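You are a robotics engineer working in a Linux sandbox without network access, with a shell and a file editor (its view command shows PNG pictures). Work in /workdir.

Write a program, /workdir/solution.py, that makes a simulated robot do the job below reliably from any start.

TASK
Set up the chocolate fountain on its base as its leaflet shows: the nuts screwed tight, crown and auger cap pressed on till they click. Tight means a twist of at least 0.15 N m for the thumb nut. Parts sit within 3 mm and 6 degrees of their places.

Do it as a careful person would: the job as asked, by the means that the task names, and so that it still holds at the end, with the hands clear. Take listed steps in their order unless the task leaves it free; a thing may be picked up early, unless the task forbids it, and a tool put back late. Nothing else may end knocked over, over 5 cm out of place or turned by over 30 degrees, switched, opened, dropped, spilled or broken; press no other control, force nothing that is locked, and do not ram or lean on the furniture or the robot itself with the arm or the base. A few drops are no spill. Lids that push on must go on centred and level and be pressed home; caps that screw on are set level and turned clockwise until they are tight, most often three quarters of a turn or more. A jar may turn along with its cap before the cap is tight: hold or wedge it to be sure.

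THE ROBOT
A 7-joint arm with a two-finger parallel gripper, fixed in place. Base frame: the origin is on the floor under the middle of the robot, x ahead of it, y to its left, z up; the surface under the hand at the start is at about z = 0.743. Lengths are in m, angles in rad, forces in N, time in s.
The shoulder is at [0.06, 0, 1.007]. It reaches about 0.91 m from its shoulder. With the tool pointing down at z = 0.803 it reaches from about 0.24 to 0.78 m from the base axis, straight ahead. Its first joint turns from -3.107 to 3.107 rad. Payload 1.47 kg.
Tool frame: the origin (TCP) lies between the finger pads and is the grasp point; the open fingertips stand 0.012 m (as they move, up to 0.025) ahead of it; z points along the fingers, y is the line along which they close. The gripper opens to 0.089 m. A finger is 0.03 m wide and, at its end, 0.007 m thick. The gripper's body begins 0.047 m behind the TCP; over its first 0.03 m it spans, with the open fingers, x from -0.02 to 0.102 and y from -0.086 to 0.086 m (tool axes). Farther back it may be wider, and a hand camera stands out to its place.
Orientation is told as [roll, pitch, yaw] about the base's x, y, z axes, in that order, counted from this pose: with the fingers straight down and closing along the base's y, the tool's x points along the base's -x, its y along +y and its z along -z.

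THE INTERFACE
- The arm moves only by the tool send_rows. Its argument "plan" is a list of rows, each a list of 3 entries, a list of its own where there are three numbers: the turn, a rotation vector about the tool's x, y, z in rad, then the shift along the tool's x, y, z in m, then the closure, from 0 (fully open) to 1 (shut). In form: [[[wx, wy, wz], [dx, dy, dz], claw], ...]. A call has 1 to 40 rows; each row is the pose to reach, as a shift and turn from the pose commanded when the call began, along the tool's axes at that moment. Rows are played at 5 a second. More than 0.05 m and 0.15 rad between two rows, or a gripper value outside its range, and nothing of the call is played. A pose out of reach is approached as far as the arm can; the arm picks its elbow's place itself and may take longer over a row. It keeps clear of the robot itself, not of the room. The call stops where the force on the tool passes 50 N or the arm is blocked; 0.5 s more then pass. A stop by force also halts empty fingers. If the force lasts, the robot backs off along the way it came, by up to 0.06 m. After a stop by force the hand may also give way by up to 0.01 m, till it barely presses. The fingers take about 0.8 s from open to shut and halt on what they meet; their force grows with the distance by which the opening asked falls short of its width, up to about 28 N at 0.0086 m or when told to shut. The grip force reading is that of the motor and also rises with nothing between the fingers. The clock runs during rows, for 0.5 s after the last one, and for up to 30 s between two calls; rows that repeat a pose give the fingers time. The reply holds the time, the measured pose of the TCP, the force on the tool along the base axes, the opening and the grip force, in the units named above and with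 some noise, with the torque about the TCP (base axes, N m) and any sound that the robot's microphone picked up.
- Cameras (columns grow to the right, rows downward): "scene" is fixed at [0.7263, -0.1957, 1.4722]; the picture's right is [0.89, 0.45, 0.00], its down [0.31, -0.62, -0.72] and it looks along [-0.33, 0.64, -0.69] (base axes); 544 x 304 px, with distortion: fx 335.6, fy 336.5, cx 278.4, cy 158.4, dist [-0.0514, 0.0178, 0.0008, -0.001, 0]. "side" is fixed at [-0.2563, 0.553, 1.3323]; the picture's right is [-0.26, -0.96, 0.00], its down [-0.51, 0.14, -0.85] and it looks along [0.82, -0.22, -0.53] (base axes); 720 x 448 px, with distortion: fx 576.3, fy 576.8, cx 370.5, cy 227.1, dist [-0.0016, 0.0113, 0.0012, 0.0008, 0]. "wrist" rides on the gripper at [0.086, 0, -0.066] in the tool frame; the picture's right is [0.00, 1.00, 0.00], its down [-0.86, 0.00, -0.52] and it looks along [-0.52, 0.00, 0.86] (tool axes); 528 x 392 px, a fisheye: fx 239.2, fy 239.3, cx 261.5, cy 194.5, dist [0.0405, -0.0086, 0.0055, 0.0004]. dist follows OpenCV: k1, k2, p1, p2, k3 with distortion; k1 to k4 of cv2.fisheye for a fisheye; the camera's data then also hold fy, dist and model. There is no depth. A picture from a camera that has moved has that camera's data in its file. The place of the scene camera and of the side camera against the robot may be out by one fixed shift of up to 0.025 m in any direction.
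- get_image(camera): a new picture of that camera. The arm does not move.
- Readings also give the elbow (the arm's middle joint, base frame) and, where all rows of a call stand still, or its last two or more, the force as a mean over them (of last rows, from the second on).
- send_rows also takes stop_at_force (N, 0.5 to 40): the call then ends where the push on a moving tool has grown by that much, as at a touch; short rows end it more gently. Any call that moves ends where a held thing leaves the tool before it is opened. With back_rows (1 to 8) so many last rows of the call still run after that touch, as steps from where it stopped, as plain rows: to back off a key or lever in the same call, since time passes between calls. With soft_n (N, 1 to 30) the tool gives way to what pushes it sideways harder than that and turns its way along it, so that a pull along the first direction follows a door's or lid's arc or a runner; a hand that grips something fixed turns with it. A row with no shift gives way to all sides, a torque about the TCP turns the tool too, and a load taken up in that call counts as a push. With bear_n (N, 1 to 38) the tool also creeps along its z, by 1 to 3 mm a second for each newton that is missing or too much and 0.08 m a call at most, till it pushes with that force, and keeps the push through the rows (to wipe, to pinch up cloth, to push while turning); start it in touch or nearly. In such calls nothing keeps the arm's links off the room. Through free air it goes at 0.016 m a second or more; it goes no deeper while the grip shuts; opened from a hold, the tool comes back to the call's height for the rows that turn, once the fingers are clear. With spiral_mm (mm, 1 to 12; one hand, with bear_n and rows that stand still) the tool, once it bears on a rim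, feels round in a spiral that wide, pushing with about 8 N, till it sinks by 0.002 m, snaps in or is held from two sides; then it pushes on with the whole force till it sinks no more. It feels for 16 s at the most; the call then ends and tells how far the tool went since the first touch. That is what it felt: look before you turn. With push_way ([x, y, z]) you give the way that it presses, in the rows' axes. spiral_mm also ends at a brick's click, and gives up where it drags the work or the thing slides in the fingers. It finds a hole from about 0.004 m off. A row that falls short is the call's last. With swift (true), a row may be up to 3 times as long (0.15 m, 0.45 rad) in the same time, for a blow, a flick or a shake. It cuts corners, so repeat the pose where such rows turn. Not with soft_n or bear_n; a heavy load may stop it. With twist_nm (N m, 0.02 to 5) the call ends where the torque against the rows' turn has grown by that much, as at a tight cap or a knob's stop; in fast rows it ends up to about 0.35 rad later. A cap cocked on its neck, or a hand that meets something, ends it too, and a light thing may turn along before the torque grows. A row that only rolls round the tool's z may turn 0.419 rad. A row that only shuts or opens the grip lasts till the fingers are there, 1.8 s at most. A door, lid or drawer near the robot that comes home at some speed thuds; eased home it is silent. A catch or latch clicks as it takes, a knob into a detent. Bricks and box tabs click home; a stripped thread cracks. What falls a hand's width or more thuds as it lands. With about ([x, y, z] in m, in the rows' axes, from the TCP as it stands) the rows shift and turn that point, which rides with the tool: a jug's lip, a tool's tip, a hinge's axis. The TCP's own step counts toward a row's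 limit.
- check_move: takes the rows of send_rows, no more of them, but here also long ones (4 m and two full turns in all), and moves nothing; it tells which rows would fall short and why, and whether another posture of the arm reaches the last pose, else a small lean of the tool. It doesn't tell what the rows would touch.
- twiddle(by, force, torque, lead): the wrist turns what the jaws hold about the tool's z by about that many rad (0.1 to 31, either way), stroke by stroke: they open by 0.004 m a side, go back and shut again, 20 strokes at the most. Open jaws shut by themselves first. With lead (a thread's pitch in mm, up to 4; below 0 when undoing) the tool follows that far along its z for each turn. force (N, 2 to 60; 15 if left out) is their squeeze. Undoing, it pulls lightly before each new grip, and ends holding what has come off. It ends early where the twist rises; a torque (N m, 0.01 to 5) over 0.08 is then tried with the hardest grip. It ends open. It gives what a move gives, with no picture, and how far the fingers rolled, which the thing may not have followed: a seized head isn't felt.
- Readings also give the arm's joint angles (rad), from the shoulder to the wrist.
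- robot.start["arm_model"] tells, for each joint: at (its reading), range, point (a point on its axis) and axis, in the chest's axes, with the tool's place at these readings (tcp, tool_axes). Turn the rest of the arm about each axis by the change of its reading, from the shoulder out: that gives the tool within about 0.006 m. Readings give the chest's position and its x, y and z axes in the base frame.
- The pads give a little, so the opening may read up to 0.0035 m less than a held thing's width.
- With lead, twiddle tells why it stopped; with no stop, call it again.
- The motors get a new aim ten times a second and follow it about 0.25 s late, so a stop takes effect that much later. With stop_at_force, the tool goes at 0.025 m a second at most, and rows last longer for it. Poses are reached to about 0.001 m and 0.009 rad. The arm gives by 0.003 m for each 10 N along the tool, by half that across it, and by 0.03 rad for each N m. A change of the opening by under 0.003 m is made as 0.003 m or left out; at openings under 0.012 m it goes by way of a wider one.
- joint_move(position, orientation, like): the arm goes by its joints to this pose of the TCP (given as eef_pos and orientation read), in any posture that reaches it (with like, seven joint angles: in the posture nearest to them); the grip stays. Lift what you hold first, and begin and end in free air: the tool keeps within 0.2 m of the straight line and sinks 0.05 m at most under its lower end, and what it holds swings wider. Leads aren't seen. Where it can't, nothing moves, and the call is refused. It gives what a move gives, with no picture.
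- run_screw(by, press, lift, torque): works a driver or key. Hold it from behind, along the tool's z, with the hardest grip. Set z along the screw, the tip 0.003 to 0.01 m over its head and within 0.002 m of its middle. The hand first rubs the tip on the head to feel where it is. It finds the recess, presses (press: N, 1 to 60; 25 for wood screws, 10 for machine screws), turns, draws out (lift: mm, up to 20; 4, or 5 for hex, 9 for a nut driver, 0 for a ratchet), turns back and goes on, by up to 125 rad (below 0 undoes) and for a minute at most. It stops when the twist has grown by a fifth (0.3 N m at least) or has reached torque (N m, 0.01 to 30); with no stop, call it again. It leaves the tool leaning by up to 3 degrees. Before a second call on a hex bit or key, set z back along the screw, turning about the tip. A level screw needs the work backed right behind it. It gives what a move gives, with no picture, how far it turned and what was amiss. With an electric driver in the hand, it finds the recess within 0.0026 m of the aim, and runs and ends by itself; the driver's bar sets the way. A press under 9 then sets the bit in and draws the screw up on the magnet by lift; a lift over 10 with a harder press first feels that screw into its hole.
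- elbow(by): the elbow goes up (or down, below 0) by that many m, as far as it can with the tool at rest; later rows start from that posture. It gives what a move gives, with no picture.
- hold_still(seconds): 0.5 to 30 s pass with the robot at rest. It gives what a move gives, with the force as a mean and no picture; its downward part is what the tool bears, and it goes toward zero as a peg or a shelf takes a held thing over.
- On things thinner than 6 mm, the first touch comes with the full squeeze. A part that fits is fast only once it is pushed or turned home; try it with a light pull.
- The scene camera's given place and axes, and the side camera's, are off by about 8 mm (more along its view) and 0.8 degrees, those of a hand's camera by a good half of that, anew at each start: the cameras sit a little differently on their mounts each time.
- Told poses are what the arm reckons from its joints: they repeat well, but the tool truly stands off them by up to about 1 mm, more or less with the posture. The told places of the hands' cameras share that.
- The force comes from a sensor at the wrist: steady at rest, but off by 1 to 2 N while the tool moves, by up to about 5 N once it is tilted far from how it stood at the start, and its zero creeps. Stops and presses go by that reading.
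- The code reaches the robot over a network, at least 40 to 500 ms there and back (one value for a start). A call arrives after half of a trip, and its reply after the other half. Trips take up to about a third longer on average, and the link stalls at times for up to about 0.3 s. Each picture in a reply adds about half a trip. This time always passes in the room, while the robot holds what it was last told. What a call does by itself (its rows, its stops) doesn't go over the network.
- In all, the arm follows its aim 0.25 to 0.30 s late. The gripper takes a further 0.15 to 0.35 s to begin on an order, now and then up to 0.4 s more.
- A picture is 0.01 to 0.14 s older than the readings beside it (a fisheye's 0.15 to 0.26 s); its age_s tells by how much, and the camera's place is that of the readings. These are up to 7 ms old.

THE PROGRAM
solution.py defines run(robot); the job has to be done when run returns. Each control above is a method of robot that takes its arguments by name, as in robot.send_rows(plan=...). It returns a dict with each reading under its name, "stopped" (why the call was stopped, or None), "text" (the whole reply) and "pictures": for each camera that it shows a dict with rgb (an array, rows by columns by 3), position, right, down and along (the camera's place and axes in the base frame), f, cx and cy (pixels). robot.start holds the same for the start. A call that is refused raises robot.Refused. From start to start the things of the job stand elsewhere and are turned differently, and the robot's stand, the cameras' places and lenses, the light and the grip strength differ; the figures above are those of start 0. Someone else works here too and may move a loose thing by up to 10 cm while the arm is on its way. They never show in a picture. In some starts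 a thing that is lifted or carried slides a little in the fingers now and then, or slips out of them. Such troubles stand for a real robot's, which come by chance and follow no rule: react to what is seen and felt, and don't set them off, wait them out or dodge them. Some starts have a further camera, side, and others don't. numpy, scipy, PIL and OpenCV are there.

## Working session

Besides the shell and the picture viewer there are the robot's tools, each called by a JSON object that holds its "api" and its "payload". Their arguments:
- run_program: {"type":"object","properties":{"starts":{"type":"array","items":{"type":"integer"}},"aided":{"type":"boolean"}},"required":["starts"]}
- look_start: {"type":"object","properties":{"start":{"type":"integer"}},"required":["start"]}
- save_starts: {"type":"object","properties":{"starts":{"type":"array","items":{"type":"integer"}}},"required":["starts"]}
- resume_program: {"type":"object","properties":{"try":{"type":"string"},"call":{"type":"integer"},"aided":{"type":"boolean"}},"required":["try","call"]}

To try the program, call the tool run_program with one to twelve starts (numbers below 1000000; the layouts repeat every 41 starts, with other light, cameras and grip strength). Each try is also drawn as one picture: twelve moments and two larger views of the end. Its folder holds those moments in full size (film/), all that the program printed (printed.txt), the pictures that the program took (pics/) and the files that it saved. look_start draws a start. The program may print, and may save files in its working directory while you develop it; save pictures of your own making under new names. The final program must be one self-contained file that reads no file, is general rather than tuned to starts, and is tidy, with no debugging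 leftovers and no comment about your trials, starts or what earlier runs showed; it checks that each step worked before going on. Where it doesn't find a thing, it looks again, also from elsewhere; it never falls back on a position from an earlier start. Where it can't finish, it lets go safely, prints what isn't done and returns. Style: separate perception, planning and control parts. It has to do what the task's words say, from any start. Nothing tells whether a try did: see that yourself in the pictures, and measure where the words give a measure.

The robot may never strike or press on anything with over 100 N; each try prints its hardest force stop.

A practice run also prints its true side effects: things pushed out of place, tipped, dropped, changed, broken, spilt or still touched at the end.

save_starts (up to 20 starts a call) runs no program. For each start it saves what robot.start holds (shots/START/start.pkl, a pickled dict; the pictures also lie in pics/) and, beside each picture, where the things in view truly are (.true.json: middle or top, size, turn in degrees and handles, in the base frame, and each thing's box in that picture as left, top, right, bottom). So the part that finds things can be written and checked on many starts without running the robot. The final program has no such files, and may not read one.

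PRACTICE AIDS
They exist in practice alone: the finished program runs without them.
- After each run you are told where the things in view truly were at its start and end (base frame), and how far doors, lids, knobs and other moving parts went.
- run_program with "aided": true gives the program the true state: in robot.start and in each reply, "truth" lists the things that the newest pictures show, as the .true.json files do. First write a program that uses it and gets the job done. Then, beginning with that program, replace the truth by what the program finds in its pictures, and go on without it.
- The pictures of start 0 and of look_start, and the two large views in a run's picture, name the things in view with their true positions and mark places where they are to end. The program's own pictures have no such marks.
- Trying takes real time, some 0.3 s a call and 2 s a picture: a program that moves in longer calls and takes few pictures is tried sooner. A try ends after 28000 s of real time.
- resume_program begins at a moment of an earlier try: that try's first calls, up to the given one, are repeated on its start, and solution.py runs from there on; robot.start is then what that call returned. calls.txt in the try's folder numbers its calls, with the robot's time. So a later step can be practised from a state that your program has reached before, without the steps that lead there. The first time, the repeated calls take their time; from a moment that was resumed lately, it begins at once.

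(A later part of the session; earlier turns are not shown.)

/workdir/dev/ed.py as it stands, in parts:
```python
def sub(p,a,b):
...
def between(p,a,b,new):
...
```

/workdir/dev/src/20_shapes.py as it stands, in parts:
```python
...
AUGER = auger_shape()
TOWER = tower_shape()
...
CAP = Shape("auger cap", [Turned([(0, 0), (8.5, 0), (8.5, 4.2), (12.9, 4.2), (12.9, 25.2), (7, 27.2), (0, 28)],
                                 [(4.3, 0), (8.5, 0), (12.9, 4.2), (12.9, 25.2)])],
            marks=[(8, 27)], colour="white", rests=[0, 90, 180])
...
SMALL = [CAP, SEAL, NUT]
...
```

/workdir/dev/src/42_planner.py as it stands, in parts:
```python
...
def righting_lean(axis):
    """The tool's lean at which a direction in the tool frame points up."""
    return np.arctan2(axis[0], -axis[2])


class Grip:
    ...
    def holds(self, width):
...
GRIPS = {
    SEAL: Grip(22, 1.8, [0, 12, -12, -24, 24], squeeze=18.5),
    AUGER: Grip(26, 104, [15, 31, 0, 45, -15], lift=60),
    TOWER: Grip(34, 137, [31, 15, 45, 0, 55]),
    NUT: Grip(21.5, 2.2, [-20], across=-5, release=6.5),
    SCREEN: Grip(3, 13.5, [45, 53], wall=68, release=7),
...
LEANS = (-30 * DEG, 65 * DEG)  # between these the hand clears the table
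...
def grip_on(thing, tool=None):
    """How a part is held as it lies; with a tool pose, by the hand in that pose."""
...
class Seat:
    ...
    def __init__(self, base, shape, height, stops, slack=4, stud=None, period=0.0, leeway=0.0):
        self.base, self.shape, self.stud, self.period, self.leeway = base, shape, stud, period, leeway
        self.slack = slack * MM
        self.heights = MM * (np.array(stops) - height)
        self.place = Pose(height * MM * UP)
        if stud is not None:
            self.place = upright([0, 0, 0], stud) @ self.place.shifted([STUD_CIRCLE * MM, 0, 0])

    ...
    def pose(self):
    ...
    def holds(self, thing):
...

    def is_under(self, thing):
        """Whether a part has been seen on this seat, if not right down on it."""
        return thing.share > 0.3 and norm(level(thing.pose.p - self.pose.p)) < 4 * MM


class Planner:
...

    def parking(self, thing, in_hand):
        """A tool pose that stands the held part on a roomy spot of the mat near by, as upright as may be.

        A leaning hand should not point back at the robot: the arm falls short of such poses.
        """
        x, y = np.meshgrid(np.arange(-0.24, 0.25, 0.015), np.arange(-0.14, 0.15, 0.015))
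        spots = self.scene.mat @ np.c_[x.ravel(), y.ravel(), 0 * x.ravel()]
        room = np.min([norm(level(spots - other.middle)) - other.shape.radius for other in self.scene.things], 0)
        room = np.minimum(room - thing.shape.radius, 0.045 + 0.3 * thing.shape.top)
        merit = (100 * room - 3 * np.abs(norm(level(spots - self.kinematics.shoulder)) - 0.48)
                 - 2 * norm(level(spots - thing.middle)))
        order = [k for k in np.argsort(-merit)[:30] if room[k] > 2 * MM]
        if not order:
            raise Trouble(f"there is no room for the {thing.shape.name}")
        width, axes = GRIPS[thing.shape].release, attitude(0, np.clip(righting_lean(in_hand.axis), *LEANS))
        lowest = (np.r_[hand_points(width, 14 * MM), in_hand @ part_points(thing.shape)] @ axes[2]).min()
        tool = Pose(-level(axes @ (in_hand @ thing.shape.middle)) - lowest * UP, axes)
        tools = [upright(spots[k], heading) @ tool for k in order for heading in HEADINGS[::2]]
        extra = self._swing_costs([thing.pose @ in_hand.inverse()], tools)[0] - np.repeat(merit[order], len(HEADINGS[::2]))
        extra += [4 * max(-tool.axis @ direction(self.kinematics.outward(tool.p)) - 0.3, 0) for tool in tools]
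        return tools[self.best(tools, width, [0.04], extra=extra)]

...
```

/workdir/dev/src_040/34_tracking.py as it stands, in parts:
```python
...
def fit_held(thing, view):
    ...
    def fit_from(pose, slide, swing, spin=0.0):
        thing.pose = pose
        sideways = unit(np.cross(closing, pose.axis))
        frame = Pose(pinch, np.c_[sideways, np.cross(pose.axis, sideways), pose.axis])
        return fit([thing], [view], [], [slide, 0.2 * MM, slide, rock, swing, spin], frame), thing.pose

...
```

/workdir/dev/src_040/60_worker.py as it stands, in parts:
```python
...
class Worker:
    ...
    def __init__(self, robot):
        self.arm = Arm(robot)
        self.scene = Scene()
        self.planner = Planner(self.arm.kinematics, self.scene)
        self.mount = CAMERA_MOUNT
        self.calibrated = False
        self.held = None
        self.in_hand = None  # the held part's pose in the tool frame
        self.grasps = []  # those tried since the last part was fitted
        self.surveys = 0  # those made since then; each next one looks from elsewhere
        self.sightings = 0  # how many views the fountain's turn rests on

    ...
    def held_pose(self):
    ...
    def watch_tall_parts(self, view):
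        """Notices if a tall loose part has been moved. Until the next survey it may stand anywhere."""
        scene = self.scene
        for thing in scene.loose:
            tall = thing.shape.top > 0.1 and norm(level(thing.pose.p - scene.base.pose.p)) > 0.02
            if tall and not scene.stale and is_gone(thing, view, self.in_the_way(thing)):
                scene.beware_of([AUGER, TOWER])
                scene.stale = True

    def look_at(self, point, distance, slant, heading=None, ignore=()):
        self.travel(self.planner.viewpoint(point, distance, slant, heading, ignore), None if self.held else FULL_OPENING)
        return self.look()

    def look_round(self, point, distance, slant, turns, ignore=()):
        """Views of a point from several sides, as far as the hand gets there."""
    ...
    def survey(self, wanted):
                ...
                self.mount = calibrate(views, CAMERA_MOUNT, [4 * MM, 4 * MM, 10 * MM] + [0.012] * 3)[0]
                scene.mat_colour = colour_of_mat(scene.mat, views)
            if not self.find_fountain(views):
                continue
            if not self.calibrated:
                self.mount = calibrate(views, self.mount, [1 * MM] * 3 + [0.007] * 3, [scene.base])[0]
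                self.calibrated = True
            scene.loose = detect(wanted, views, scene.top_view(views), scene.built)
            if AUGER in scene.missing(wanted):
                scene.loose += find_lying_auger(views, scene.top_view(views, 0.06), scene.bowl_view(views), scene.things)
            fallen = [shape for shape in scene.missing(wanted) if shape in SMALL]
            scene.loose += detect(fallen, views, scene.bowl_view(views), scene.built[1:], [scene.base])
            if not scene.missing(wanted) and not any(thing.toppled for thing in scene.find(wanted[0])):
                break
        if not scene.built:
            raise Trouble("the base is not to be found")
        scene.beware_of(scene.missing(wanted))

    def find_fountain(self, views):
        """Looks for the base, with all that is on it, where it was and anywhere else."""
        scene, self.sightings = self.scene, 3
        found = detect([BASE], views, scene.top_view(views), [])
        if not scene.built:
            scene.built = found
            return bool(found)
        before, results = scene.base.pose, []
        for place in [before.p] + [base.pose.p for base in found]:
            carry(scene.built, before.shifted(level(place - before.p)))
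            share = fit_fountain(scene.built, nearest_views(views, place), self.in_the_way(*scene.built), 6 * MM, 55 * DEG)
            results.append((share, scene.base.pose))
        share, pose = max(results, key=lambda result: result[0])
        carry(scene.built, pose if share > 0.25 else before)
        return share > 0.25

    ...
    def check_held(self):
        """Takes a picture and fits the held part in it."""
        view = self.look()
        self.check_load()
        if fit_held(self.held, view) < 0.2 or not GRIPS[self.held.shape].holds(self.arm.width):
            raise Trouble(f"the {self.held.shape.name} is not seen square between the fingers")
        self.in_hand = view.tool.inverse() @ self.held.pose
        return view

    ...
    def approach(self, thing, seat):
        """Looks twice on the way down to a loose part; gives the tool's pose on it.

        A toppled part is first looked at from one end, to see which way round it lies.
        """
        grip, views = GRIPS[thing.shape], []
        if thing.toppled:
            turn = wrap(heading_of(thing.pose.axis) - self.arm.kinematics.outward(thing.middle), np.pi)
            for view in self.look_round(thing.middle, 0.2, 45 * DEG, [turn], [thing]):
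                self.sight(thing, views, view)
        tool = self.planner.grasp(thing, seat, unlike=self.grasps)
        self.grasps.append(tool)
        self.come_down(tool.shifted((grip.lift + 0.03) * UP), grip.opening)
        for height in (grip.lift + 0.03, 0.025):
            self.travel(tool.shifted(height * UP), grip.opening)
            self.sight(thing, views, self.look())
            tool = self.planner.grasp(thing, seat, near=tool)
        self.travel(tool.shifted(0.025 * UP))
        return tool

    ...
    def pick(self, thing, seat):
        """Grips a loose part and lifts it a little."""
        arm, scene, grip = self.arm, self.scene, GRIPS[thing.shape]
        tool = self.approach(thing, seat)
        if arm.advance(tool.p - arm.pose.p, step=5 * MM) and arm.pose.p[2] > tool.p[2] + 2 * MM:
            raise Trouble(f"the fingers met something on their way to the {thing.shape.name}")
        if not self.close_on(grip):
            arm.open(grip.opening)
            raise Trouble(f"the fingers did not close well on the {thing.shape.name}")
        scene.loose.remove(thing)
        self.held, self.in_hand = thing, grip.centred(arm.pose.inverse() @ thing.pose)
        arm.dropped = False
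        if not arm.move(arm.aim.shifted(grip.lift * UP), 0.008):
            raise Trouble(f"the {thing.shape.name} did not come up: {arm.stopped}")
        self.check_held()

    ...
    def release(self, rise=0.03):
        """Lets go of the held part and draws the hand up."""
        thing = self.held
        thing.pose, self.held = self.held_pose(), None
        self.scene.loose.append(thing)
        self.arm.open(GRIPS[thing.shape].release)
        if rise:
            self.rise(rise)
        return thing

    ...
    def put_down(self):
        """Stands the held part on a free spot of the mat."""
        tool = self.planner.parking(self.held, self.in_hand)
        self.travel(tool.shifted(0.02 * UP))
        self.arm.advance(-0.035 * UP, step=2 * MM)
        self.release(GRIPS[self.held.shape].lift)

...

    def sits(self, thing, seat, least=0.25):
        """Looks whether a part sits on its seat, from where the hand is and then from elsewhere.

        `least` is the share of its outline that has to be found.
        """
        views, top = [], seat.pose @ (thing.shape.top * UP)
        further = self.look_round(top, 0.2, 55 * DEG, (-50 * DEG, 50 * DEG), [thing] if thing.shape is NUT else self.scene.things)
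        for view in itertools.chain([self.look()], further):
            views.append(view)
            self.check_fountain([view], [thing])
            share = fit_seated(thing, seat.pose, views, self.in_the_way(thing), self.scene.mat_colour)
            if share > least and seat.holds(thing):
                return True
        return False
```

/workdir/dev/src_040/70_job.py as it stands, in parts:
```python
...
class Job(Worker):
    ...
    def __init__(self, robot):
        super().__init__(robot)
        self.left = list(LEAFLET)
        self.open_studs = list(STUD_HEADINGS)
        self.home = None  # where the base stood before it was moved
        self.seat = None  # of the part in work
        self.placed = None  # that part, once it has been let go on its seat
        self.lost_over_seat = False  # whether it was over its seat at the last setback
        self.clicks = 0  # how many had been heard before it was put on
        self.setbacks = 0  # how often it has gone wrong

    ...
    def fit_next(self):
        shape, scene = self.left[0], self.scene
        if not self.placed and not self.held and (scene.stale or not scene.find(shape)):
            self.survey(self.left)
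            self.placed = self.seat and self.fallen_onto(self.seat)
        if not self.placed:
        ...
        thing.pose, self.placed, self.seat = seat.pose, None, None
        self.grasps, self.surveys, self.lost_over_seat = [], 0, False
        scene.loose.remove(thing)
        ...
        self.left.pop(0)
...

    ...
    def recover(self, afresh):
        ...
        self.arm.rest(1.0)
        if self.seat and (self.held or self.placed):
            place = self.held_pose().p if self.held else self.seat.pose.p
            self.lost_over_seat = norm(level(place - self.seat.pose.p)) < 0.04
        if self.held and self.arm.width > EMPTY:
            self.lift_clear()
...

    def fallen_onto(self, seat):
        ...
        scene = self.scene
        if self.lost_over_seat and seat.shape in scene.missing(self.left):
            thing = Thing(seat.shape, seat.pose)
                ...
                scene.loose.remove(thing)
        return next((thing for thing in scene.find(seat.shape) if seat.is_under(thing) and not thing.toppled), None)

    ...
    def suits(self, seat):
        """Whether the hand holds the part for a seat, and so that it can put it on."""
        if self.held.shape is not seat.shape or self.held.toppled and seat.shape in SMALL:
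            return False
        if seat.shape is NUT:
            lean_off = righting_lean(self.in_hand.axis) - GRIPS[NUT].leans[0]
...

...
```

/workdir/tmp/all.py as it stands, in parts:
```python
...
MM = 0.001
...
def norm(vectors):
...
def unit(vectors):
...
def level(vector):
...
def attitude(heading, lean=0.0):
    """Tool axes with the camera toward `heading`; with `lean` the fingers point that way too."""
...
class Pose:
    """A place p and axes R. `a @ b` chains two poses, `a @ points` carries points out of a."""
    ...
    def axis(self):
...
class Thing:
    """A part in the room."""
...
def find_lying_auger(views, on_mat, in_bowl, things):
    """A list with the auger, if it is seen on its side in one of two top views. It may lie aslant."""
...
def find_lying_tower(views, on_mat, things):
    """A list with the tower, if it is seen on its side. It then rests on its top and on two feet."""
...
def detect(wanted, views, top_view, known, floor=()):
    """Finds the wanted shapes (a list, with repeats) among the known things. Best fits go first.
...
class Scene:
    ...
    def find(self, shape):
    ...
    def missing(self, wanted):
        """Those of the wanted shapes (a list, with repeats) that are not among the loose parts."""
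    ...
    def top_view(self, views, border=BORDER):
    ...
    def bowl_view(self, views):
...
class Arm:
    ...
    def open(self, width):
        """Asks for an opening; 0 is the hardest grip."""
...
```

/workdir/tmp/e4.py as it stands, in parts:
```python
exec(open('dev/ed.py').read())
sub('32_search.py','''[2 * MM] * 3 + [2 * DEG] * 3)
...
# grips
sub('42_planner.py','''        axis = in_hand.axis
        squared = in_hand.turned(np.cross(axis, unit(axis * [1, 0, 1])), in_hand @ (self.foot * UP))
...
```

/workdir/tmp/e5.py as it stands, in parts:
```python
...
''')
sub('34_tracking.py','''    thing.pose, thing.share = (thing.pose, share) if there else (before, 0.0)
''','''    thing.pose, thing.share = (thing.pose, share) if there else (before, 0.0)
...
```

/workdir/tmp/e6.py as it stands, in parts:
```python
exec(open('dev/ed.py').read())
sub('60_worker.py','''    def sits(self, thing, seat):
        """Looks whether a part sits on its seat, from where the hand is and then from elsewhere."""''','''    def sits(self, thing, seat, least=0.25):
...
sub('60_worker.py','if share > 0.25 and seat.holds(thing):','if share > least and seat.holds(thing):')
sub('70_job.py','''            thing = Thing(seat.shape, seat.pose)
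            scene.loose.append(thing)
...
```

```bash
cd /workdir && cat dev/src/31_fit.py dev/src/50_arm.py; cat dev/tail.py dev/chaos.sh dev/build.sh | head -150
```

```text
class Thing:
    """A part in the room."""

    def __init__(self, shape, pose):
        self.shape, self.pose = shape, pose
        self.share = 0.0  # how much of its outline was found when it was last looked for

    @property
    def middle(self):
        return self.pose @ self.shape.middle

    @property
    def toppled(self):
        return self.pose.tilt > 30 * DEG

    def distance(self, points):
        local = self.pose.inverse() @ points
        distance = self.shape.distance(local)
        return np.maximum(distance, -local[..., 2]) if self.toppled else distance

    def hides(self, eye, points):
        inverse = self.pose.inverse()
        return self.shape.hides(inverse @ eye, inverse @ points)

    def edges(self, eye, telling=False):
        points, tangents = self.shape.edges(self.pose.inverse() @ eye, telling)
        return self.pose @ points, tangents @ self.pose.R.T


def carry(things, pose):
    """Moves things as one, so that the first gets to a pose."""
    change = pose @ things[0].pose.inverse()
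    for thing in things:
        thing.pose = change @ thing.pose


class View(Picture):
    """A picture of the hand's camera, with the hand's pose and opening."""

    GAMMA = 1.5
    STEP = 0.25  # pixels between the samples across an edge

    def __init__(self, data, tool, width, mount):
        super().__init__(data)
        self.tool, self.width = tool, width
        self.camera = tool @ mount
        self.light = (self.rgb.astype(np.float32) / 255) ** self.GAMMA

    def framed(self, pixels, border=5):
        size = np.array(self.rgb.shape[1::-1])
        return ((pixels > border) & (pixels < size - border)).all(-1) & (norm(pixels - self.centre) < 255)

    def behind_hand(self, points, margin=1 * MM):
        inverse = self.tool.inverse()
        eye = inverse @ self.camera.p
        rays = (inverse @ points - eye)[:, None, None] + 1e-12
        boxes = hand_boxes(self.width)[:-3] + margin * np.array([[-1], [1]])
        crossings = (boxes - eye) / rays
        entry, leave = crossings.min(2).max(2), crossings.max(2).min(2)
        return ((entry < leave) & (entry < 1) & (leave > 0)).any(1)

    def sees(self, points, things):
        seen = self.framed(self.pixels(points)) & ~self.behind_hand(points)
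        eye = self.camera.p
        for thing in things:
            size = np.hypot(thing.shape.radius, (thing.shape.top - thing.shape.bottom) / 2)
            near = np.flatnonzero(seen & (norm(np.cross(unit(points - eye), thing.middle - eye)) < size))
            if len(near):
                seen[near] = ~thing.hides(eye, points[near])
        return seen

    def shows(self, thing, others):
        """Whether enough of a part is in sight to judge it by."""
        points = thing.edges(self.camera.p)[0]
        return self.sees(points[~thing.hides(self.camera.p, points)], others).mean() > 0.3

    def edge_strength(self, pixels, normals, reach, brightening=False):
        """Along each normal: how strong an edge lies at each offset, from 0 to 1."""
        offsets = np.arange(-reach, reach + self.STEP / 2, self.STEP)
        across = pixels[:, None] + offsets[:, None] * normals[:, None]
        along = 1.2 * np.c_[-normals[:, 1], normals[:, 0]][:, None]
        left, middle, right = (sample(self.light, across + side * along, cv2.INTER_CUBIC) for side in (-1, 0, 1))
        mean, blur = (left + middle + right) / 3, 0.6 / self.STEP
        slopes = gaussian_filter1d(mean, blur, axis=1, order=1) / self.STEP
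        slope = slopes.sum(2) / np.sqrt(3) if brightening else norm(slopes)
        skew = norm(gaussian_filter1d(right - left, blur, axis=1)) / 2.4
        grey_levels = (slope - 0.7 * skew) * 100 / np.cbrt(np.abs(mean).mean(2) + 0.003)
        peaks = np.zeros(slope.shape, bool)
        peaks[:, 2:-2] = (slope[:, 2:-2] > slope[:, 1:-3]) & (slope[:, 2:-2] >= slope[:, 3:-1])
        return np.where(peaks, np.tanh(np.clip(grey_levels - 1, 0, None) / 6), 0)


class Trace:
    """Edges of a model in a view. `locate(x, points)` gives their pixels for the unknowns x."""

    def __init__(self, view, locate, points, tangents, brighter=None, weight=1.0):
        self.view, self.locate, self.points, self.tangents = view, locate, points, tangents
        self.brighter = brighter  # where given, the way in which the picture gets brighter
        self.weight = weight

    def linearised(self, x, spread):
        """The pixels, their normals, and how far they move along those for each unknown."""
        pixels = self.locate(x, self.points)
        tangents = unit(self.locate(x, self.points + 1e-4 * self.tangents) - pixels)
        normals = np.c_[tangents[:, 1], -tangents[:, 0]]
        if self.brighter is not None:
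            way = self.locate(x, self.points + 1e-4 * self.brighter) - pixels
            normals *= np.sign((way * normals).sum(1))[:, None]
        moves = [((self.locate(x + 0.01 * step, self.points) - pixels) * normals).sum(1) / 0.01
                 for step in np.diag(spread)]
        return pixels, normals, np.transpose(moves)


def align(traces_at, spread, rounds=3, tries=3000, start=None):
    """The unknowns that put a model's edges on the pictures' edges, and the share that then fit.

    The unknowns are expected within `spread` of zero. Many guesses are scored against edges
    looked up along the model's normals; the best are drawn to the nearest edges.
    """
    spread = np.array(spread, float) + 1e-9
    x = np.zeros(len(spread)) if start is None else np.array(start, float)
    random = np.random.default_rng(0)
    share = 0.0
    for scale in 0.35 ** np.arange(rounds):
        traces = [trace for trace in traces_at(x) if len(trace.points)]
        if sum(len(trace.points) for trace in traces) < 12:
            return x, 0.0
        linear = [trace.linearised(x, spread) for trace in traces]
        moves = np.concatenate([part[2] for part in linear]).astype(np.float32)
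        reach = int(np.clip(2.2 * scale * np.percentile(norm(moves), 90) + 3, 4, 30))
        strength = np.concatenate([trace.view.edge_strength(pixels, normals, reach, trace.brighter is not None)
                                   for trace, (pixels, normals, _) in zip(traces, linear)])
        weights = np.concatenate([np.full(len(trace.points), trace.weight) for trace in traces])
        guesses = scale * random.standard_normal((int(tries * scale) + 1, len(x))).astype(np.float32)
        guesses[0] = 0
        step, share = _best_step(strength * weights[:, None], moves, guesses, x / spread)
        x = x + step * spread
        share /= weights.sum()
    return x, share


def _best_step(strength, moves, guesses, offset):
    count, length = strength.shape
    places = View.STEP * (np.arange(length) - length // 2)
    evidence = 0.3  # neighbouring points of an edge do not count as independent

    def look_up(table, steps, points=np.arange(count)):
        columns = np.rint(steps @ moves[points].T / View.STEP).astype(int) + length // 2
        return table[points, np.clip(columns, 0, length - 1)]

    def merit(gain, steps, points=np.arange(count)):
        fitting = look_up(np.minimum(gain, strength.max()), steps, points).mean(1) * count
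        return evidence * fitting - 0.5 * ((steps + offset) ** 2).sum(1), fitting

    steps = guesses
    for blur, kept in ((1.4, 24), (0.9, 8), (0.6, 3)):
        kernel = np.exp(-0.5 * ((places[:, None] - places) / blur) ** 2)
        gain = strength @ kernel
        target = (strength * places) @ kernel / (gain + 1e-9)
        some = np.arange(0, count, 1 + count // 500)
        steps = steps[np.argsort(-merit(gain, steps, some)[0])[:kept]]
        for _ in range(8):
            pull = evidence / blur ** 2 * look_up(np.minimum(gain, strength.max()), steps)
            normal = (pull[:, None] * moves.T) @ moves + np.eye(len(offset))
            steps = np.linalg.solve(normal, ((pull * look_up(target, steps)) @ moves - offset)[..., None])[..., 0]
    merits, fitting = merit(gain, steps)
    return steps[merits.argmax()], fitting[merits.argmax()]


def fit(things, views, others, spread, frame=None, telling=False, **options):
    """Moves things as one onto their edges in the views; gives the share of edges that fit.

    `spread` is how far they may shift along and turn about the axes of `frame`.
    """
    frame = frame or Pose(things[0].pose.p)
    carried = [frame.inverse() @ thing.pose for thing in things]

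    def place(x):
        for thing, pose in zip(things, carried):
            thing.pose = nudged(frame, x) @ pose

    def traces_at(x):
        place(x)
        inverse = nudged(frame, x).inverse()
        for view in views:
            points, tangents = joined([thing.edges(view.camera.p, telling) for thing in things
                                       if thing.shape.period or not telling])
            seen = view.sees(points, things + others)
            yield Trace(view, lambda x, points, view=view: view.pixels(nudged(frame, x) @ points),
                        inverse @ points[seen], tangents[seen] @ inverse.R.T)

    x, share = align(traces_at, spread, **options)
    place(x)
    return share


def finger_edges(width):
    """Edges of the dark fingers against the room: points, directions, and the way outward."""
    pad, tip = width / 2 / MM + 0.05, tip_reach(width) / MM
    edges = []
    for side in (-1, 1):
        lines = [((16.23, pad + 6.79, tip - 4), (16.23, pad + 6.79, tip - 12), (1, 1, 0)),
                 ((15, pad + 3.2, tip - 1.7), (15, pad + 5.5, tip - 1.7), (1, 0, 1))]
        if width > 0.03:
            lines += [((-10, pad, tip - 1.62), (10, pad, tip - 1.62), (0, -1, 1)),
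                      ((-14.66, pad, tip - 6), (-14.66, pad, tip - 34), (-1, -1, 0))]
        for a, b, outward in lines:
            points, tangents = stroke(MM * np.array([a, b]) * [1, side, 1], 0.9 * MM)
            edges.append((points, tangents, np.tile(np.multiply(outward, [1, side, 1]), (len(points), 1))))
    return joined(edges)


def calibrate(views, mount, spread, things=(), others=()):
    """The camera's true place on the hand: from the fingers, and from things seen from many sides."""
    poses = [thing.pose for thing in things]
    palm = stroke(MM * np.array([(20.83, -16, -46.06), (20.83, 16, -46.06)]))

    def traces_at(x):
        for view in views:
            def on_hand(x, points, view=view):
                return view.pixels(points, nudged(mount, x))

            view.camera = view.tool @ nudged(mount, x)
            yield Trace(view, on_hand, *finger_edges(view.width), weight=2 / len(views))
            yield Trace(view, on_hand, *palm, weight=2 / len(views))
        for k, (thing, pose) in enumerate(zip(things, poses)):
            thing.pose = pose.shifted(x[6 + 3 * k:9 + 3 * k])
            for view in views:
                def in_room(x, points, view=view, k=k):
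                    return view.pixels(points + x[6 + 3 * k:9 + 3 * k], view.tool @ nudged(mount, x))

                points, tangents = thing.edges(view.camera.p)
                seen = view.sees(points, list(things) + list(others))
                yield Trace(view, in_room, points[seen] - x[6 + 3 * k:9 + 3 * k], tangents[seen])

    x, share = align(traces_at, list(spread) + [1.5 * MM, 1.5 * MM, 0.7 * MM] * len(things),
                     tries=300 if things else 20000)
    for view in views:
        view.camera = view.tool @ nudged(mount, x)
    for k, (thing, pose) in enumerate(zip(things, poses)):
        thing.pose = pose.shifted(x[6 + 3 * k:9 + 3 * k])
    return nudged(mount, x), share


# ======================================================================================
# Control
# ======================================================================================


class Arm:
    """Moves the arm. Its `aim` is where the tool would stand if nothing pushed against it."""

    GIVE = 0.3 * MM  # how far to give way for each newton of sideways push

    def __init__(self, robot):
        self.robot = robot
        self.kinematics = Kinematics(robot.start)
        self.clicks = 0
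        self.dropped = False
        self._read(robot.start)
        self.aim = self.pose
        self.claw = 0.0

    def _read(self, reply):
        axes = Rotation.from_euler("xyz", reply["orientation"]).as_matrix() @ np.diag([-1.0, 1.0, -1.0])
        self.pose = Pose(reply["eef_pos"], axes)
        self.force = np.array(reply["wrist_force"])
        self.torque = np.array(reply["torque"])
        self.width = reply["gripper_width"]
        self.joints = np.array(reply["joint angles"])
        self.stopped = reply["stopped"]
        self.dropped |= "held thing" in (self.stopped or "")
        self.clicks += any(sound in reply["text"] for sound in ("snap", "click"))

    def _ask(self, control, **arguments):
        try:
            return control(**arguments)
        except self.robot.Refused as refusal:
            raise Trouble(f"the robot refused ({refusal})") from None

    @staticmethod
    def claw_for(width):
        return float(np.clip(1 - width / FULL_OPENING, 0, 1))

    def play(self, poses, claws=None, **options):
        """Goes through the poses; tells whether it got to their end."""
        claws = claws or [self.claw] * len(poses)
        for first in range(0, len(poses), 40):
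            part = list(zip(poses, claws))[first:first + 40]
            steps = [(self.aim.inverse() @ pose, claw) for pose, claw in part]
            plan = [[rotation_vector(step.R).tolist(), step.p.tolist(), claw] for step, claw in steps]
            self._read(self._ask(self.robot.send_rows, plan=plan, **options))
            self.aim, self.claw = part[-1]
            if self.stopped:
                self.aim = self.pose
                return False
        return True

    def move(self, goal, step=0.04, turn=0.12, rest=1, **options):
        return self.play(line(self.aim, goal, step, turn) + [goal] * rest, **options)

    def reach(self, goal, poses=None):
        """Goes to a pose in free air, and makes up for what the tool then stands off it.

        The joints move in tiny steps, so a small miss is mostly chance and is only partly believed.
        """
        for _ in range(4):
            if not self.play((poses or line(self.aim, goal, 0.02, 0.08)) + [goal] * 2):
                return False
            distance, angle = self.pose.gap(goal)
            close = distance < 1 * MM and angle < 0.45 * DEG
            self.aim, poses = self.aim.toward(self.pose, 0.25 if close else 0.6 if distance < 2 * MM else 1), None
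            if close or distance > 0.012:
                break
        return distance < 3 * MM

    def swing(self, goal, joints):
        """Goes by the joints, through free air; tells whether that could be done."""
        angles = Rotation.from_matrix(goal.R @ np.diag([-1.0, 1.0, -1.0])).as_euler("xyz")
        try:
            self._read(self.robot.joint_move(position=goal.p.tolist(), orientation=angles.tolist(),
                                             like=joints.tolist()))
        except self.robot.Refused:
            return False
        self.aim = self.pose
        return not self.stopped

    def raise_elbow(self):
        """Brings the elbow back up if it has drifted to one side."""
        if abs(np.sin(self.joints[1]) * np.sin(self.joints[2])) > 0.25:
            with contextlib.suppress(self.robot.Refused):
                self._read(self.robot.elbow(by=0.2))

    def advance(self, shift, force=4.0, step=3 * MM):
        """Goes straight on, but stops at a touch; tells whether it touched."""
        start, way = self.aim, unit(shift)
        if self.move(start.shifted(shift), step, rest=2, stop_at_force=force):
            return False
        self.aim = start.shifted((self.pose.p - start.p) @ way * way)
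        return True

    def press(self, limit, done):
        """Touches what is under the fingertips and pushes it down, ever harder, until done().

        Tells whether it got that far before the push reached its limit.
        """
        unloaded = self.force
        if not self.advance(-0.024 * UP, step=2 * MM):
            return False
        aims, finished = [self.aim], done()
        while not finished and self.force[2] - unloaded[2] < limit and len(aims) < 40:
            aims.append(self.aim.shifted(self.GIVE * level(self.force - unloaded) - 1.5 * MM * UP))
            stopped = not self.play([aims[-1]] * 2)
            finished = done()
            if stopped:
                aims = [self.aim]
                break
        self.play(aims[::-2] + line(aims[0], aims[0].shifted(8 * MM * UP), 4 * MM))
        return finished

    def give_way(self, unloaded):
        """Takes a lasting sideways push as a sign that the aim is off, so that the next move eases it."""
        self.aim = self.aim.shifted(-0.3 * self.GIVE * level(self.force - unloaded))

    def turn_to_stop(self, point, angle, twist):
        """Turns slowly about the vertical through a point; tells whether something stopped it."""
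        poses = [self.aim.turned(part * UP, point) for part in np.linspace(0, angle, int(abs(angle) / (2.3 * DEG)) + 2)]
        return not self.play(poses[1:] + poses[-1:], twist_nm=twist)

    def twist_about(self, point):
        """The torque on the tool about the vertical through a point."""
        return (self.torque + np.cross(self.pose.p - point, self.force))[2]

    def open(self, width):
        """Asks for an opening; 0 is the hardest grip."""
        return self.play([self.aim], [self.claw_for(width)])

    def rest(self, seconds=0.5):
        self._read(self._ask(self.robot.hold_still, seconds=seconds))

    def picture(self, camera="wrist"):
        return self._ask(self.robot.get_image, camera=camera)["pictures"][camera]




# ---------------------------------------------------------------- development only
import pickle, time, traceback, functools
_L=open('log.txt','w'); _S={'n':0,'t':0,'views':[],'truth':{},'depth':0,'job':None}
np.set_printoptions(suppress=True,linewidth=250,precision=1)
def _log(*a): print(f"{_S['n']:4d} {_S['t']:6.1f}",' '*_S['depth'],*a,file=_L,flush=True)
class _Robot:
    def __init__(s,r): s.r=r; s.start=r.start; s.Refused=r.Refused
    def __getattr__(s,name):
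        def call(**k):
            _S['n']+=1
            try: rep=getattr(s.r,name)(**k)
            except s.r.Refused as e: _log('REFUSED',name,e); raise
            _S['t']=rep.get('time_s',_S['t'])
            if name!='get_image':
                extra=[l for l in rep['text'].split('\n') if l.startswith(('heard','stopped'))]
                _log('.',name[:4],len(k.get('plan',())),{a:b for a,b in k.items() if a in('stop_at_force','twist_nm')} or '',np.array(rep['eef_pos'])*1e3,'F',np.array(rep['wrist_force']),'T%.2f'%rep['torque'][2],'h%.1f'%(rep['orientation'][2]/DEG),'w %.1f g %.0f'%(rep['gripper_width']*1e3,rep['grip_force']),'q',np.array(rep['joint angles']),'e%.2f'%rep['elbow'][2],*[e[:90] for e in extra])
            else: _S['truth']=rep.get('truth')
            return rep
        return call
def _fmt(x):
    if isinstance(x,Thing): return f"<{x.shape.name} {x.pose.p*1e3} t{x.pose.tilt/DEG:.1f}"+(f" y{x.pose.yaw/DEG:.1f}" if x.shape.period else '')+f" s{getattr(x,'share',0):.2f}>"
    if isinstance(x,Seat): return f"seat{x.pose.p*1e3}"
    if isinstance(x,Shape): return x.name
    if isinstance(x,Pose): return f"P{x.p*1e3}h{(heading_of(x.R[:,1])+np.pi/2)/DEG:.0f}/{np.arccos(min(1,abs(x.R[2,2])))/DEG:.0f}"
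    if isinstance(x,View): return f"v{x.index}"
    if isinstance(x,(list,tuple)): return '['+' '.join(map(_fmt,x[:15]))+']' if x and not isinstance(x[0],Pose) else '[..]'
    if isinstance(x,(float,np.floating)): return f"{x:.4f}"
    if isinstance(x,np.ndarray): return str(np.round(x,4).tolist())
    return '' if callable(x) else str(x)
def _wrap(cls,name,after=None):
    f=getattr(cls,name)
    @functools.wraps(f)
    def g(s,*a,**k):
        _log('>',name,*map(_fmt,a)); _S['depth']+=1; t=time.process_time()
        try: r=f(s,*a,**k)
        except Trouble as e:
            if not getattr(e,'told',0): _log('TROUBLE',name,e); e.told=1
            raise
        finally: _S['depth']-=1
        _log('<',name,_fmt(r) if r is not None else '',after(s,*a) if after else '',f'cpu{time.process_time()-t:.0f}')
        return r
    setattr(cls,name,g)
_look=Worker.look
def _look2(s):
    v=_look(s); v.index=len(_S['views']); _S['views'].append(1)
    names={id(x):k for k,x in globals().items() if isinstance(x,Shape)}
    things=[(t.shape.name,t.pose.p,t.pose.R,'built' if t in s.scene.built else 'held' if t is s.held else 'loose') for t in s.scene.things+([s.held] if s.held else [])]
    pickle.dump(dict(rgb=v.rgb,focus=v.focus,centre=v.centre,bend=v.bend,tool=(v.tool.p,v.tool.R),width=v.width,mount=(s.mount.p,s.mount.R),things=things,truth=_S['truth'],call=_S['n'],mat=(s.scene.mat.p,s.scene.mat.R),mat_colour=s.scene.mat_colour),open(f'v{v.index:03d}.pkl','wb'))
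    _log('view',v.index); return v
Worker.look=_look2
def _wrapf(name,after):
    f=globals()[name]
    def g(*a,**k):
        pre=after(*a); r=f(*a,**k); _log('=',name,pre,'->',after(*a),_fmt(r)); return r
    globals()[name]=g
for _n in('refit','fit_held','fit_seated'): _wrapf(_n,lambda t,*a:_fmt(t))
_ig=is_gone
def is_gone(t,*a):
    r=_ig(t,*a)
    if r: _log('= GONE',_fmt(t))
    return r
_wrapf('fit_fountain',lambda b,*a:_fmt(b[0]))
_wrap(Worker,'survey',lambda s,*a:_fmt(s.scene.things)+' mount '+str(np.r_[(CAMERA_MOUNT.inverse()@s.mount).p,rotation_vector((CAMERA_MOUNT.inverse()@s.mount).R)]*1e3))
_wrap(Worker,'lower_to',lambda s,seat,*a:'h %.1f'%(s.height_over(seat)*1e3))
_wrap(NutDriver,'tighten',lambda s,*a:'h%.1f '%(s.height*1e3)+str(np.round(np.array(_S['tw'][1:])-_S['tw'][0],2).tolist()+(_S['tw'].clear() or [])))
_S['tw']=[]; _ta=Arm.twist_about
def _ta2(s,p): r=_ta(s,p); _S['tw'].append(r); return r
Arm.twist_about=_ta2
for _n in('come_down','close_on','put_down','travel','untangle','pick','bring','release','press','sits','refind_fountain','lift_clear'): _wrap(Worker,_n)
for _n in [n for n in vars(Job) if n.startswith(('turn_base','screw_down','recover','feel_','click_on','fallen_','withdraw'))]: _wrap(Job,_n)
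_wrap(Job,'fit_next',lambda s:'DONE '+str(13-len(s.left)))
_run=run
def run(robot):
    try: _run(_Robot(robot))
    except Exception: _log(traceback.format_exc()); print(traceback.format_exc()[-200:])
    print('time',_S['t'],'calls',_S['n'],'views',len(_S['views']))
#!/bin/bash
# chaos.sh "{'auger':1}" stop setbacks seed
cd /workdir; dev/build.sh; echo "CHAOS=$1; CHAOS_STOP=$2; CHAOS_SETBACKS=$3; CHAOS_SEED=${4:-0}" >> solution.py; cat dev/tail_chaos.py >> solution.py; python3 -m py_compile solution.py
#!/bin/bash
# build.sh [final]
cd /workdir; cat dev/src/*.py > solution.py; [ "$1" = final ] || cat dev/tail.py >> solution.py; python3 -m py_compile solution.py && wc -l solution.py
```

```bash
cd /workdir && cat dev/ed.py && python3 - <<'EOF'
exec(open('dev/ed.py').read())
W='60_worker.py'
sub(W,"""        self.in_hand = None  # the held part's pose in the tool frame
""","""        self.grip = None  # how that part is held
        self.in_hand = None  # its pose in the tool frame
""")
sub(W,"""            if AUGER in scene.missing(wanted):
                scene.loose += find_lying_auger(views, scene.top_view(views, 0.06), scene.bowl_view(views), scene.things)
            fallen = [shape for shape in scene.missing(wanted) if shape in SMALL]
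            scene.loose += detect(fallen, views, scene.bowl_view(views), scene.built[1:], [scene.base])
""","""            self.find_fallen(wanted, views)
""")
sub(W,"""    def find_fountain(self, views):
""","""    def find_fallen(self, wanted, views):
        """Looks for the missing parts on their sides and in the bowl."""
        scene = self.scene
        around, bowl = scene.top_view(views, 0.06), scene.bowl_view(views)
        if TOWER in scene.missing(wanted):
            scene.loose += find_lying_tower(views, around, scene.things)
        if AUGER in scene.missing(wanted):
            scene.loose += find_lying_auger(views, around, bowl, scene.things)
        small = [shape for shape in scene.missing(wanted) if shape in SMALL]
        scene.loose += detect(small, views, bowl, scene.built[1:], [scene.base])

    def find_fountain(self, views):
""")
sub(W,"not GRIPS[self.held.shape].holds(self.arm.width)","not self.grip.holds(self.arm.width)")
sub(W,"grip, views = GRIPS[thing.shape], []","grip, views = grip_on(thing), []")
sub(W,"""        arm, scene, grip = self.arm, self.scene, GRIPS[thing.shape]
        tool = self.approach(thing, seat)
""","""        arm, scene = self.arm, self.scene
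        tool = self.approach(thing, seat)
        grip = self.grip = grip_on(thing, tool)
""")
sub(W,"self.arm.open(GRIPS[thing.shape].release)","self.arm.open(self.grip.release)")
sub(W,"tool = self.planner.parking(self.held, self.in_hand)","tool = self.planner.parking(self.held, self.in_hand, self.grip.release)")
sub(W,"self.release(GRIPS[self.held.shape].lift)","self.release(self.grip.lift)")
sub(W,"""    def sits(self, thing, seat, least=0.25):
        \"\"\"Looks whether a part sits on its seat, from where the hand is and then from elsewhere.

        `least` is the share of its outline that has to be found.
        \"\"\"
""","""    def sits(self, thing, seat, doubt=0.0):
        \"\"\"Looks whether a part sits on its seat, from where the hand is and then from elsewhere.

        With `doubt`, that much more of its outline has to be found.
        \"\"\"
""")
sub(W,"if share > least and seat.holds(thing):","if share > seat.least_share + doubt and seat.holds(thing):")
P='42_planner.py'
sub(P,"""    return np.arctan2(axis[0], -axis[2])
""","""    return np.arctan2(axis[0], -axis[2]) if abs(axis[1]) < 0.7 else 0.0
""")
sub(P,'''"""The tool's lean at which a direction in the tool frame points up."""''','''"""The tool's lean at which a direction in the tool frame points up, if any does."""''')
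sub(P,"def parking(self, thing, in_hand):","def parking(self, thing, in_hand, width):")
sub(P,"width, axes = GRIPS[thing.shape].release, attitude(0, np.clip(righting_lean(in_hand.axis), *LEANS))","axes = attitude(0, np.clip(righting_lean(in_hand.axis), *LEANS))")
sub(P,"""        self.slack = slack * MM
""","""        self.slack = slack * MM
        self.least_share = 0.5 if shape is CAP else 0.25  # of its outline; the bare crown looks somewhat like the cap
""")
sub(P,"""    def is_under(self, thing):
        \"\"\"Whether a part has been seen on this seat, if not right down on it.\"\"\"
        return thing.share > 0.3 and""","""    def is_under(self, thing, doubt=0.05):
        \"\"\"Whether a part has been seen on this seat, if not right down on it.\"\"\"
        return thing.share > self.least_share + doubt and""")
T='34_tracking.py'
sub(T,"""        sideways = unit(np.cross(closing, pose.axis))
        frame = Pose(pinch, np.c_[sideways, np.cross(pose.axis, sideways), pose.axis])
""","""        along = pose.axis if abs(pose.axis @ closing) < 0.7 else view.tool.axis
        sideways = unit(np.cross(closing, along))
        frame = Pose(pinch, np.c_[sideways, np.cross(along, sideways), along])
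""")
J='70_job.py'
sub(J,"""        self.lost_over_seat = False  # whether it was over its seat at the last setback
""","")
sub(J,"self.grasps, self.surveys, self.lost_over_seat = [], 0, False","self.grasps, self.surveys = [], 0")
sub(J,"""        if self.seat and (self.held or self.placed):
            place = self.held_pose().p if self.held else self.seat.pose.p
            self.lost_over_seat = norm(level(place - self.seat.pose.p)) < 0.04
""","")
between(J,"        if self.lost_over_seat and seat.shape in","        return next((thing for thing in scene.find(seat.shape)","""        if self.grasps and seat.shape in scene.missing(self.left):
            thing = Thing(seat.shape, seat.pose)
            scene.loose.append(thing)
            self.sits(thing, seat, doubt=0.12)
            if not seat.is_under(thing, doubt=0.12):
                scene.loose.remove(thing)
""")
sub(J,"""        if self.held.shape is not seat.shape or self.held.toppled and seat.shape in SMALL:
            return False
""","""        if self.grip is not GRIPS[seat.shape] or self.held.toppled and seat.shape is not AUGER:
            return False
""")
EOF
grep -n "def fallen_onto" -A12 dev/src/70_job.py; cat dev/tail_chaos.py; cat tmp/lt.py | head -60; cat tmp/sv.py | head -50
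```

```text
def sub(p,a,b):
    p='/workdir/dev/src/'+p; s=open(p).read(); assert s.count(a)==1,(p,a,s.count(a)); open(p,'w').write(s.replace(a,b))
def between(p,a,b,new):
    p='/workdir/dev/src/'+p; s=open(p).read(); i=s.index(a); j=s.index(b,i) if b else len(s); open(p,'w').write(s[:i]+new+s[j:])
159:    def fallen_onto(self, seat):
160-        """The part for a seat, if it has ended up there after all."""
161-        scene = self.scene
162-        if self.lost_over_seat and seat.shape in scene.missing(self.left):
163-            thing = Thing(seat.shape, seat.pose)
164-            least = 0.45 if seat.shape in TIERS + [CROWN] else 0.3  # the tower's own rings look much like these
165-            scene.loose.append(thing)
166-            self.sits(thing, seat, least)
167-            if thing.share < least or not seat.is_under(thing):
168-                scene.loose.remove(thing)
169-        return next((thing for thing in scene.find(seat.shape) if seat.is_under(thing) and not thing.toppled), None)
170-
171-    def withdraw(self):

# ---- practice only: lets chosen parts fall in mid-carry, to exercise the recovery
_C={'rng':None,'done':set(),'picked':None}
_travel=Worker.travel; _pick=Worker.pick; _fit_next=Job.fit_next
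def _pick2(s,thing,seat):
    _pick(s,thing,seat); _C['picked']=thing
def _travel2(s,goal,width=None):
    if _C['rng'] is None: _C['rng']=np.random.default_rng(int(s.arm.robot.start['pictures']['wrist']['rgb'].sum())+CHAOS_SEED)
    key=(s.held.shape.name,len(s.left)) if s.held else None
    if s.held and s.held is _C['picked'] and key not in _C['done'] and s.held.shape is s.left[0]:
        _C['done'].add(key)
        if _C['rng'].random()<CHAOS.get(key[0],0):
            arm=s.arm; s.held.pose=s.held_pose()
            poses=s.planner.route(arm.aim,arm.joints,goal,arm.width,s.held)
            k=min(int(_C['rng'].uniform(0.3,1.05)*min(len(poses)-3,16)),len(poses)-3); claw=arm.claw
            arm.play(poses[:k+3],[claw]*k+[arm.claw_for(arm.width+0.012)]*3); arm.rest(1.5)
            _log('CHAOS',key,k,'of',len(poses)); print('chaos',key[0],k,len(poses))
            arm.play([arm.aim],[claw]); arm.dropped=True; s.check_load()
    return _travel(s,goal,width)
def _fit_next2(s):
    if 13-len(s.left)>=CHAOS_STOP or s.setbacks>CHAOS_SETBACKS: print('chaos stop at',13-len(s.left)); s.left=[]; return
    _fit_next(s)
Worker.pick=_pick2; Worker.travel=_travel2; Job.fit_next=_fit_next2
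exec(open('/workdir/tmp/sv.py').read())
run=sys.argv[1]; S=surveys(run); print([(s[0],len(s)) for s in S])
src=open('dev/src/32_search.py').read(); a=src.index('def find_lying_tower'); exec(src[a:src.index('def examine')].replace('    return [thing for','    print("   ",[f(t) for t in found])\n    return [thing for'))
out=[]
for ks in [S[-6][:6],S[-6],S[-5],S[-2],S[-1][:6]]:
    V,sc,wanted=scene_of(run,ks); sc.loose=detect(wanted,V,sc.top_view(V),sc.built); t=time.time()
    print(ks[0],len(ks),'miss',[x.name for x in sc.missing(wanted)])
    r=find_lying_tower(V,sc.top_view(V),sc.things); print('  ->',[f(t) for t in r],'%.0fs'%(time.time()-t),flush=True)
    out.append((ks,[(t.shape.name,t.pose.p,t.pose.R) for t in sc.loose+r]))
pickle.dump(out,open(f'tmp/lt_{run}.pkl','wb'))
import os; os.environ['OMP_NUM_THREADS']=os.environ['OPENBLAS_NUM_THREADS']='1'
exec(open('/workdir/dev/lib.py').read()); cv2.setNumThreads(1)
import re
def surveys(run):
    out=[]; cur=None
    for l in open(f'/workdir/runs/{run}/log.txt'):
        if '> survey' in l: cur=[]
        m=re.search(r' view (\d+)',l)
        if m and cur is not None: cur.append(int(m[1]))
        if '< survey' in l: out.append(cur); cur=None
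    return out
def scene_of(run,ks):
    V=[lv(run,k) for k in ks]; w=lv(run,min(ks[-1]+1,nviews(run)-1)); mount=Pose(*w.d['mount'])
    for v in V: v.camera=v.tool@mount
    sc=Scene(); sc.mat=w.mat; sc.mat_colour=w.d['mat_colour']; sc.built=w.built; sc.loose=[]
    return V,sc,LEAFLET[len(w.built)-1:]
f=lambda t:'%s %s t%.0f s%.2f'%(t.shape.name,np.round(t.middle*1e3).astype(int),t.pose.tilt/DEG,t.share)  File "<stdin>", line 14
    ""","""    def find_fallen(self, wanted, views):
        ^^^^^^^^^^^^^^^^^^^^^^^^^^^^^^^^^^^^^^^^^^^^
SyntaxError: invalid syntax. Perhaps you forgot a comma?
```

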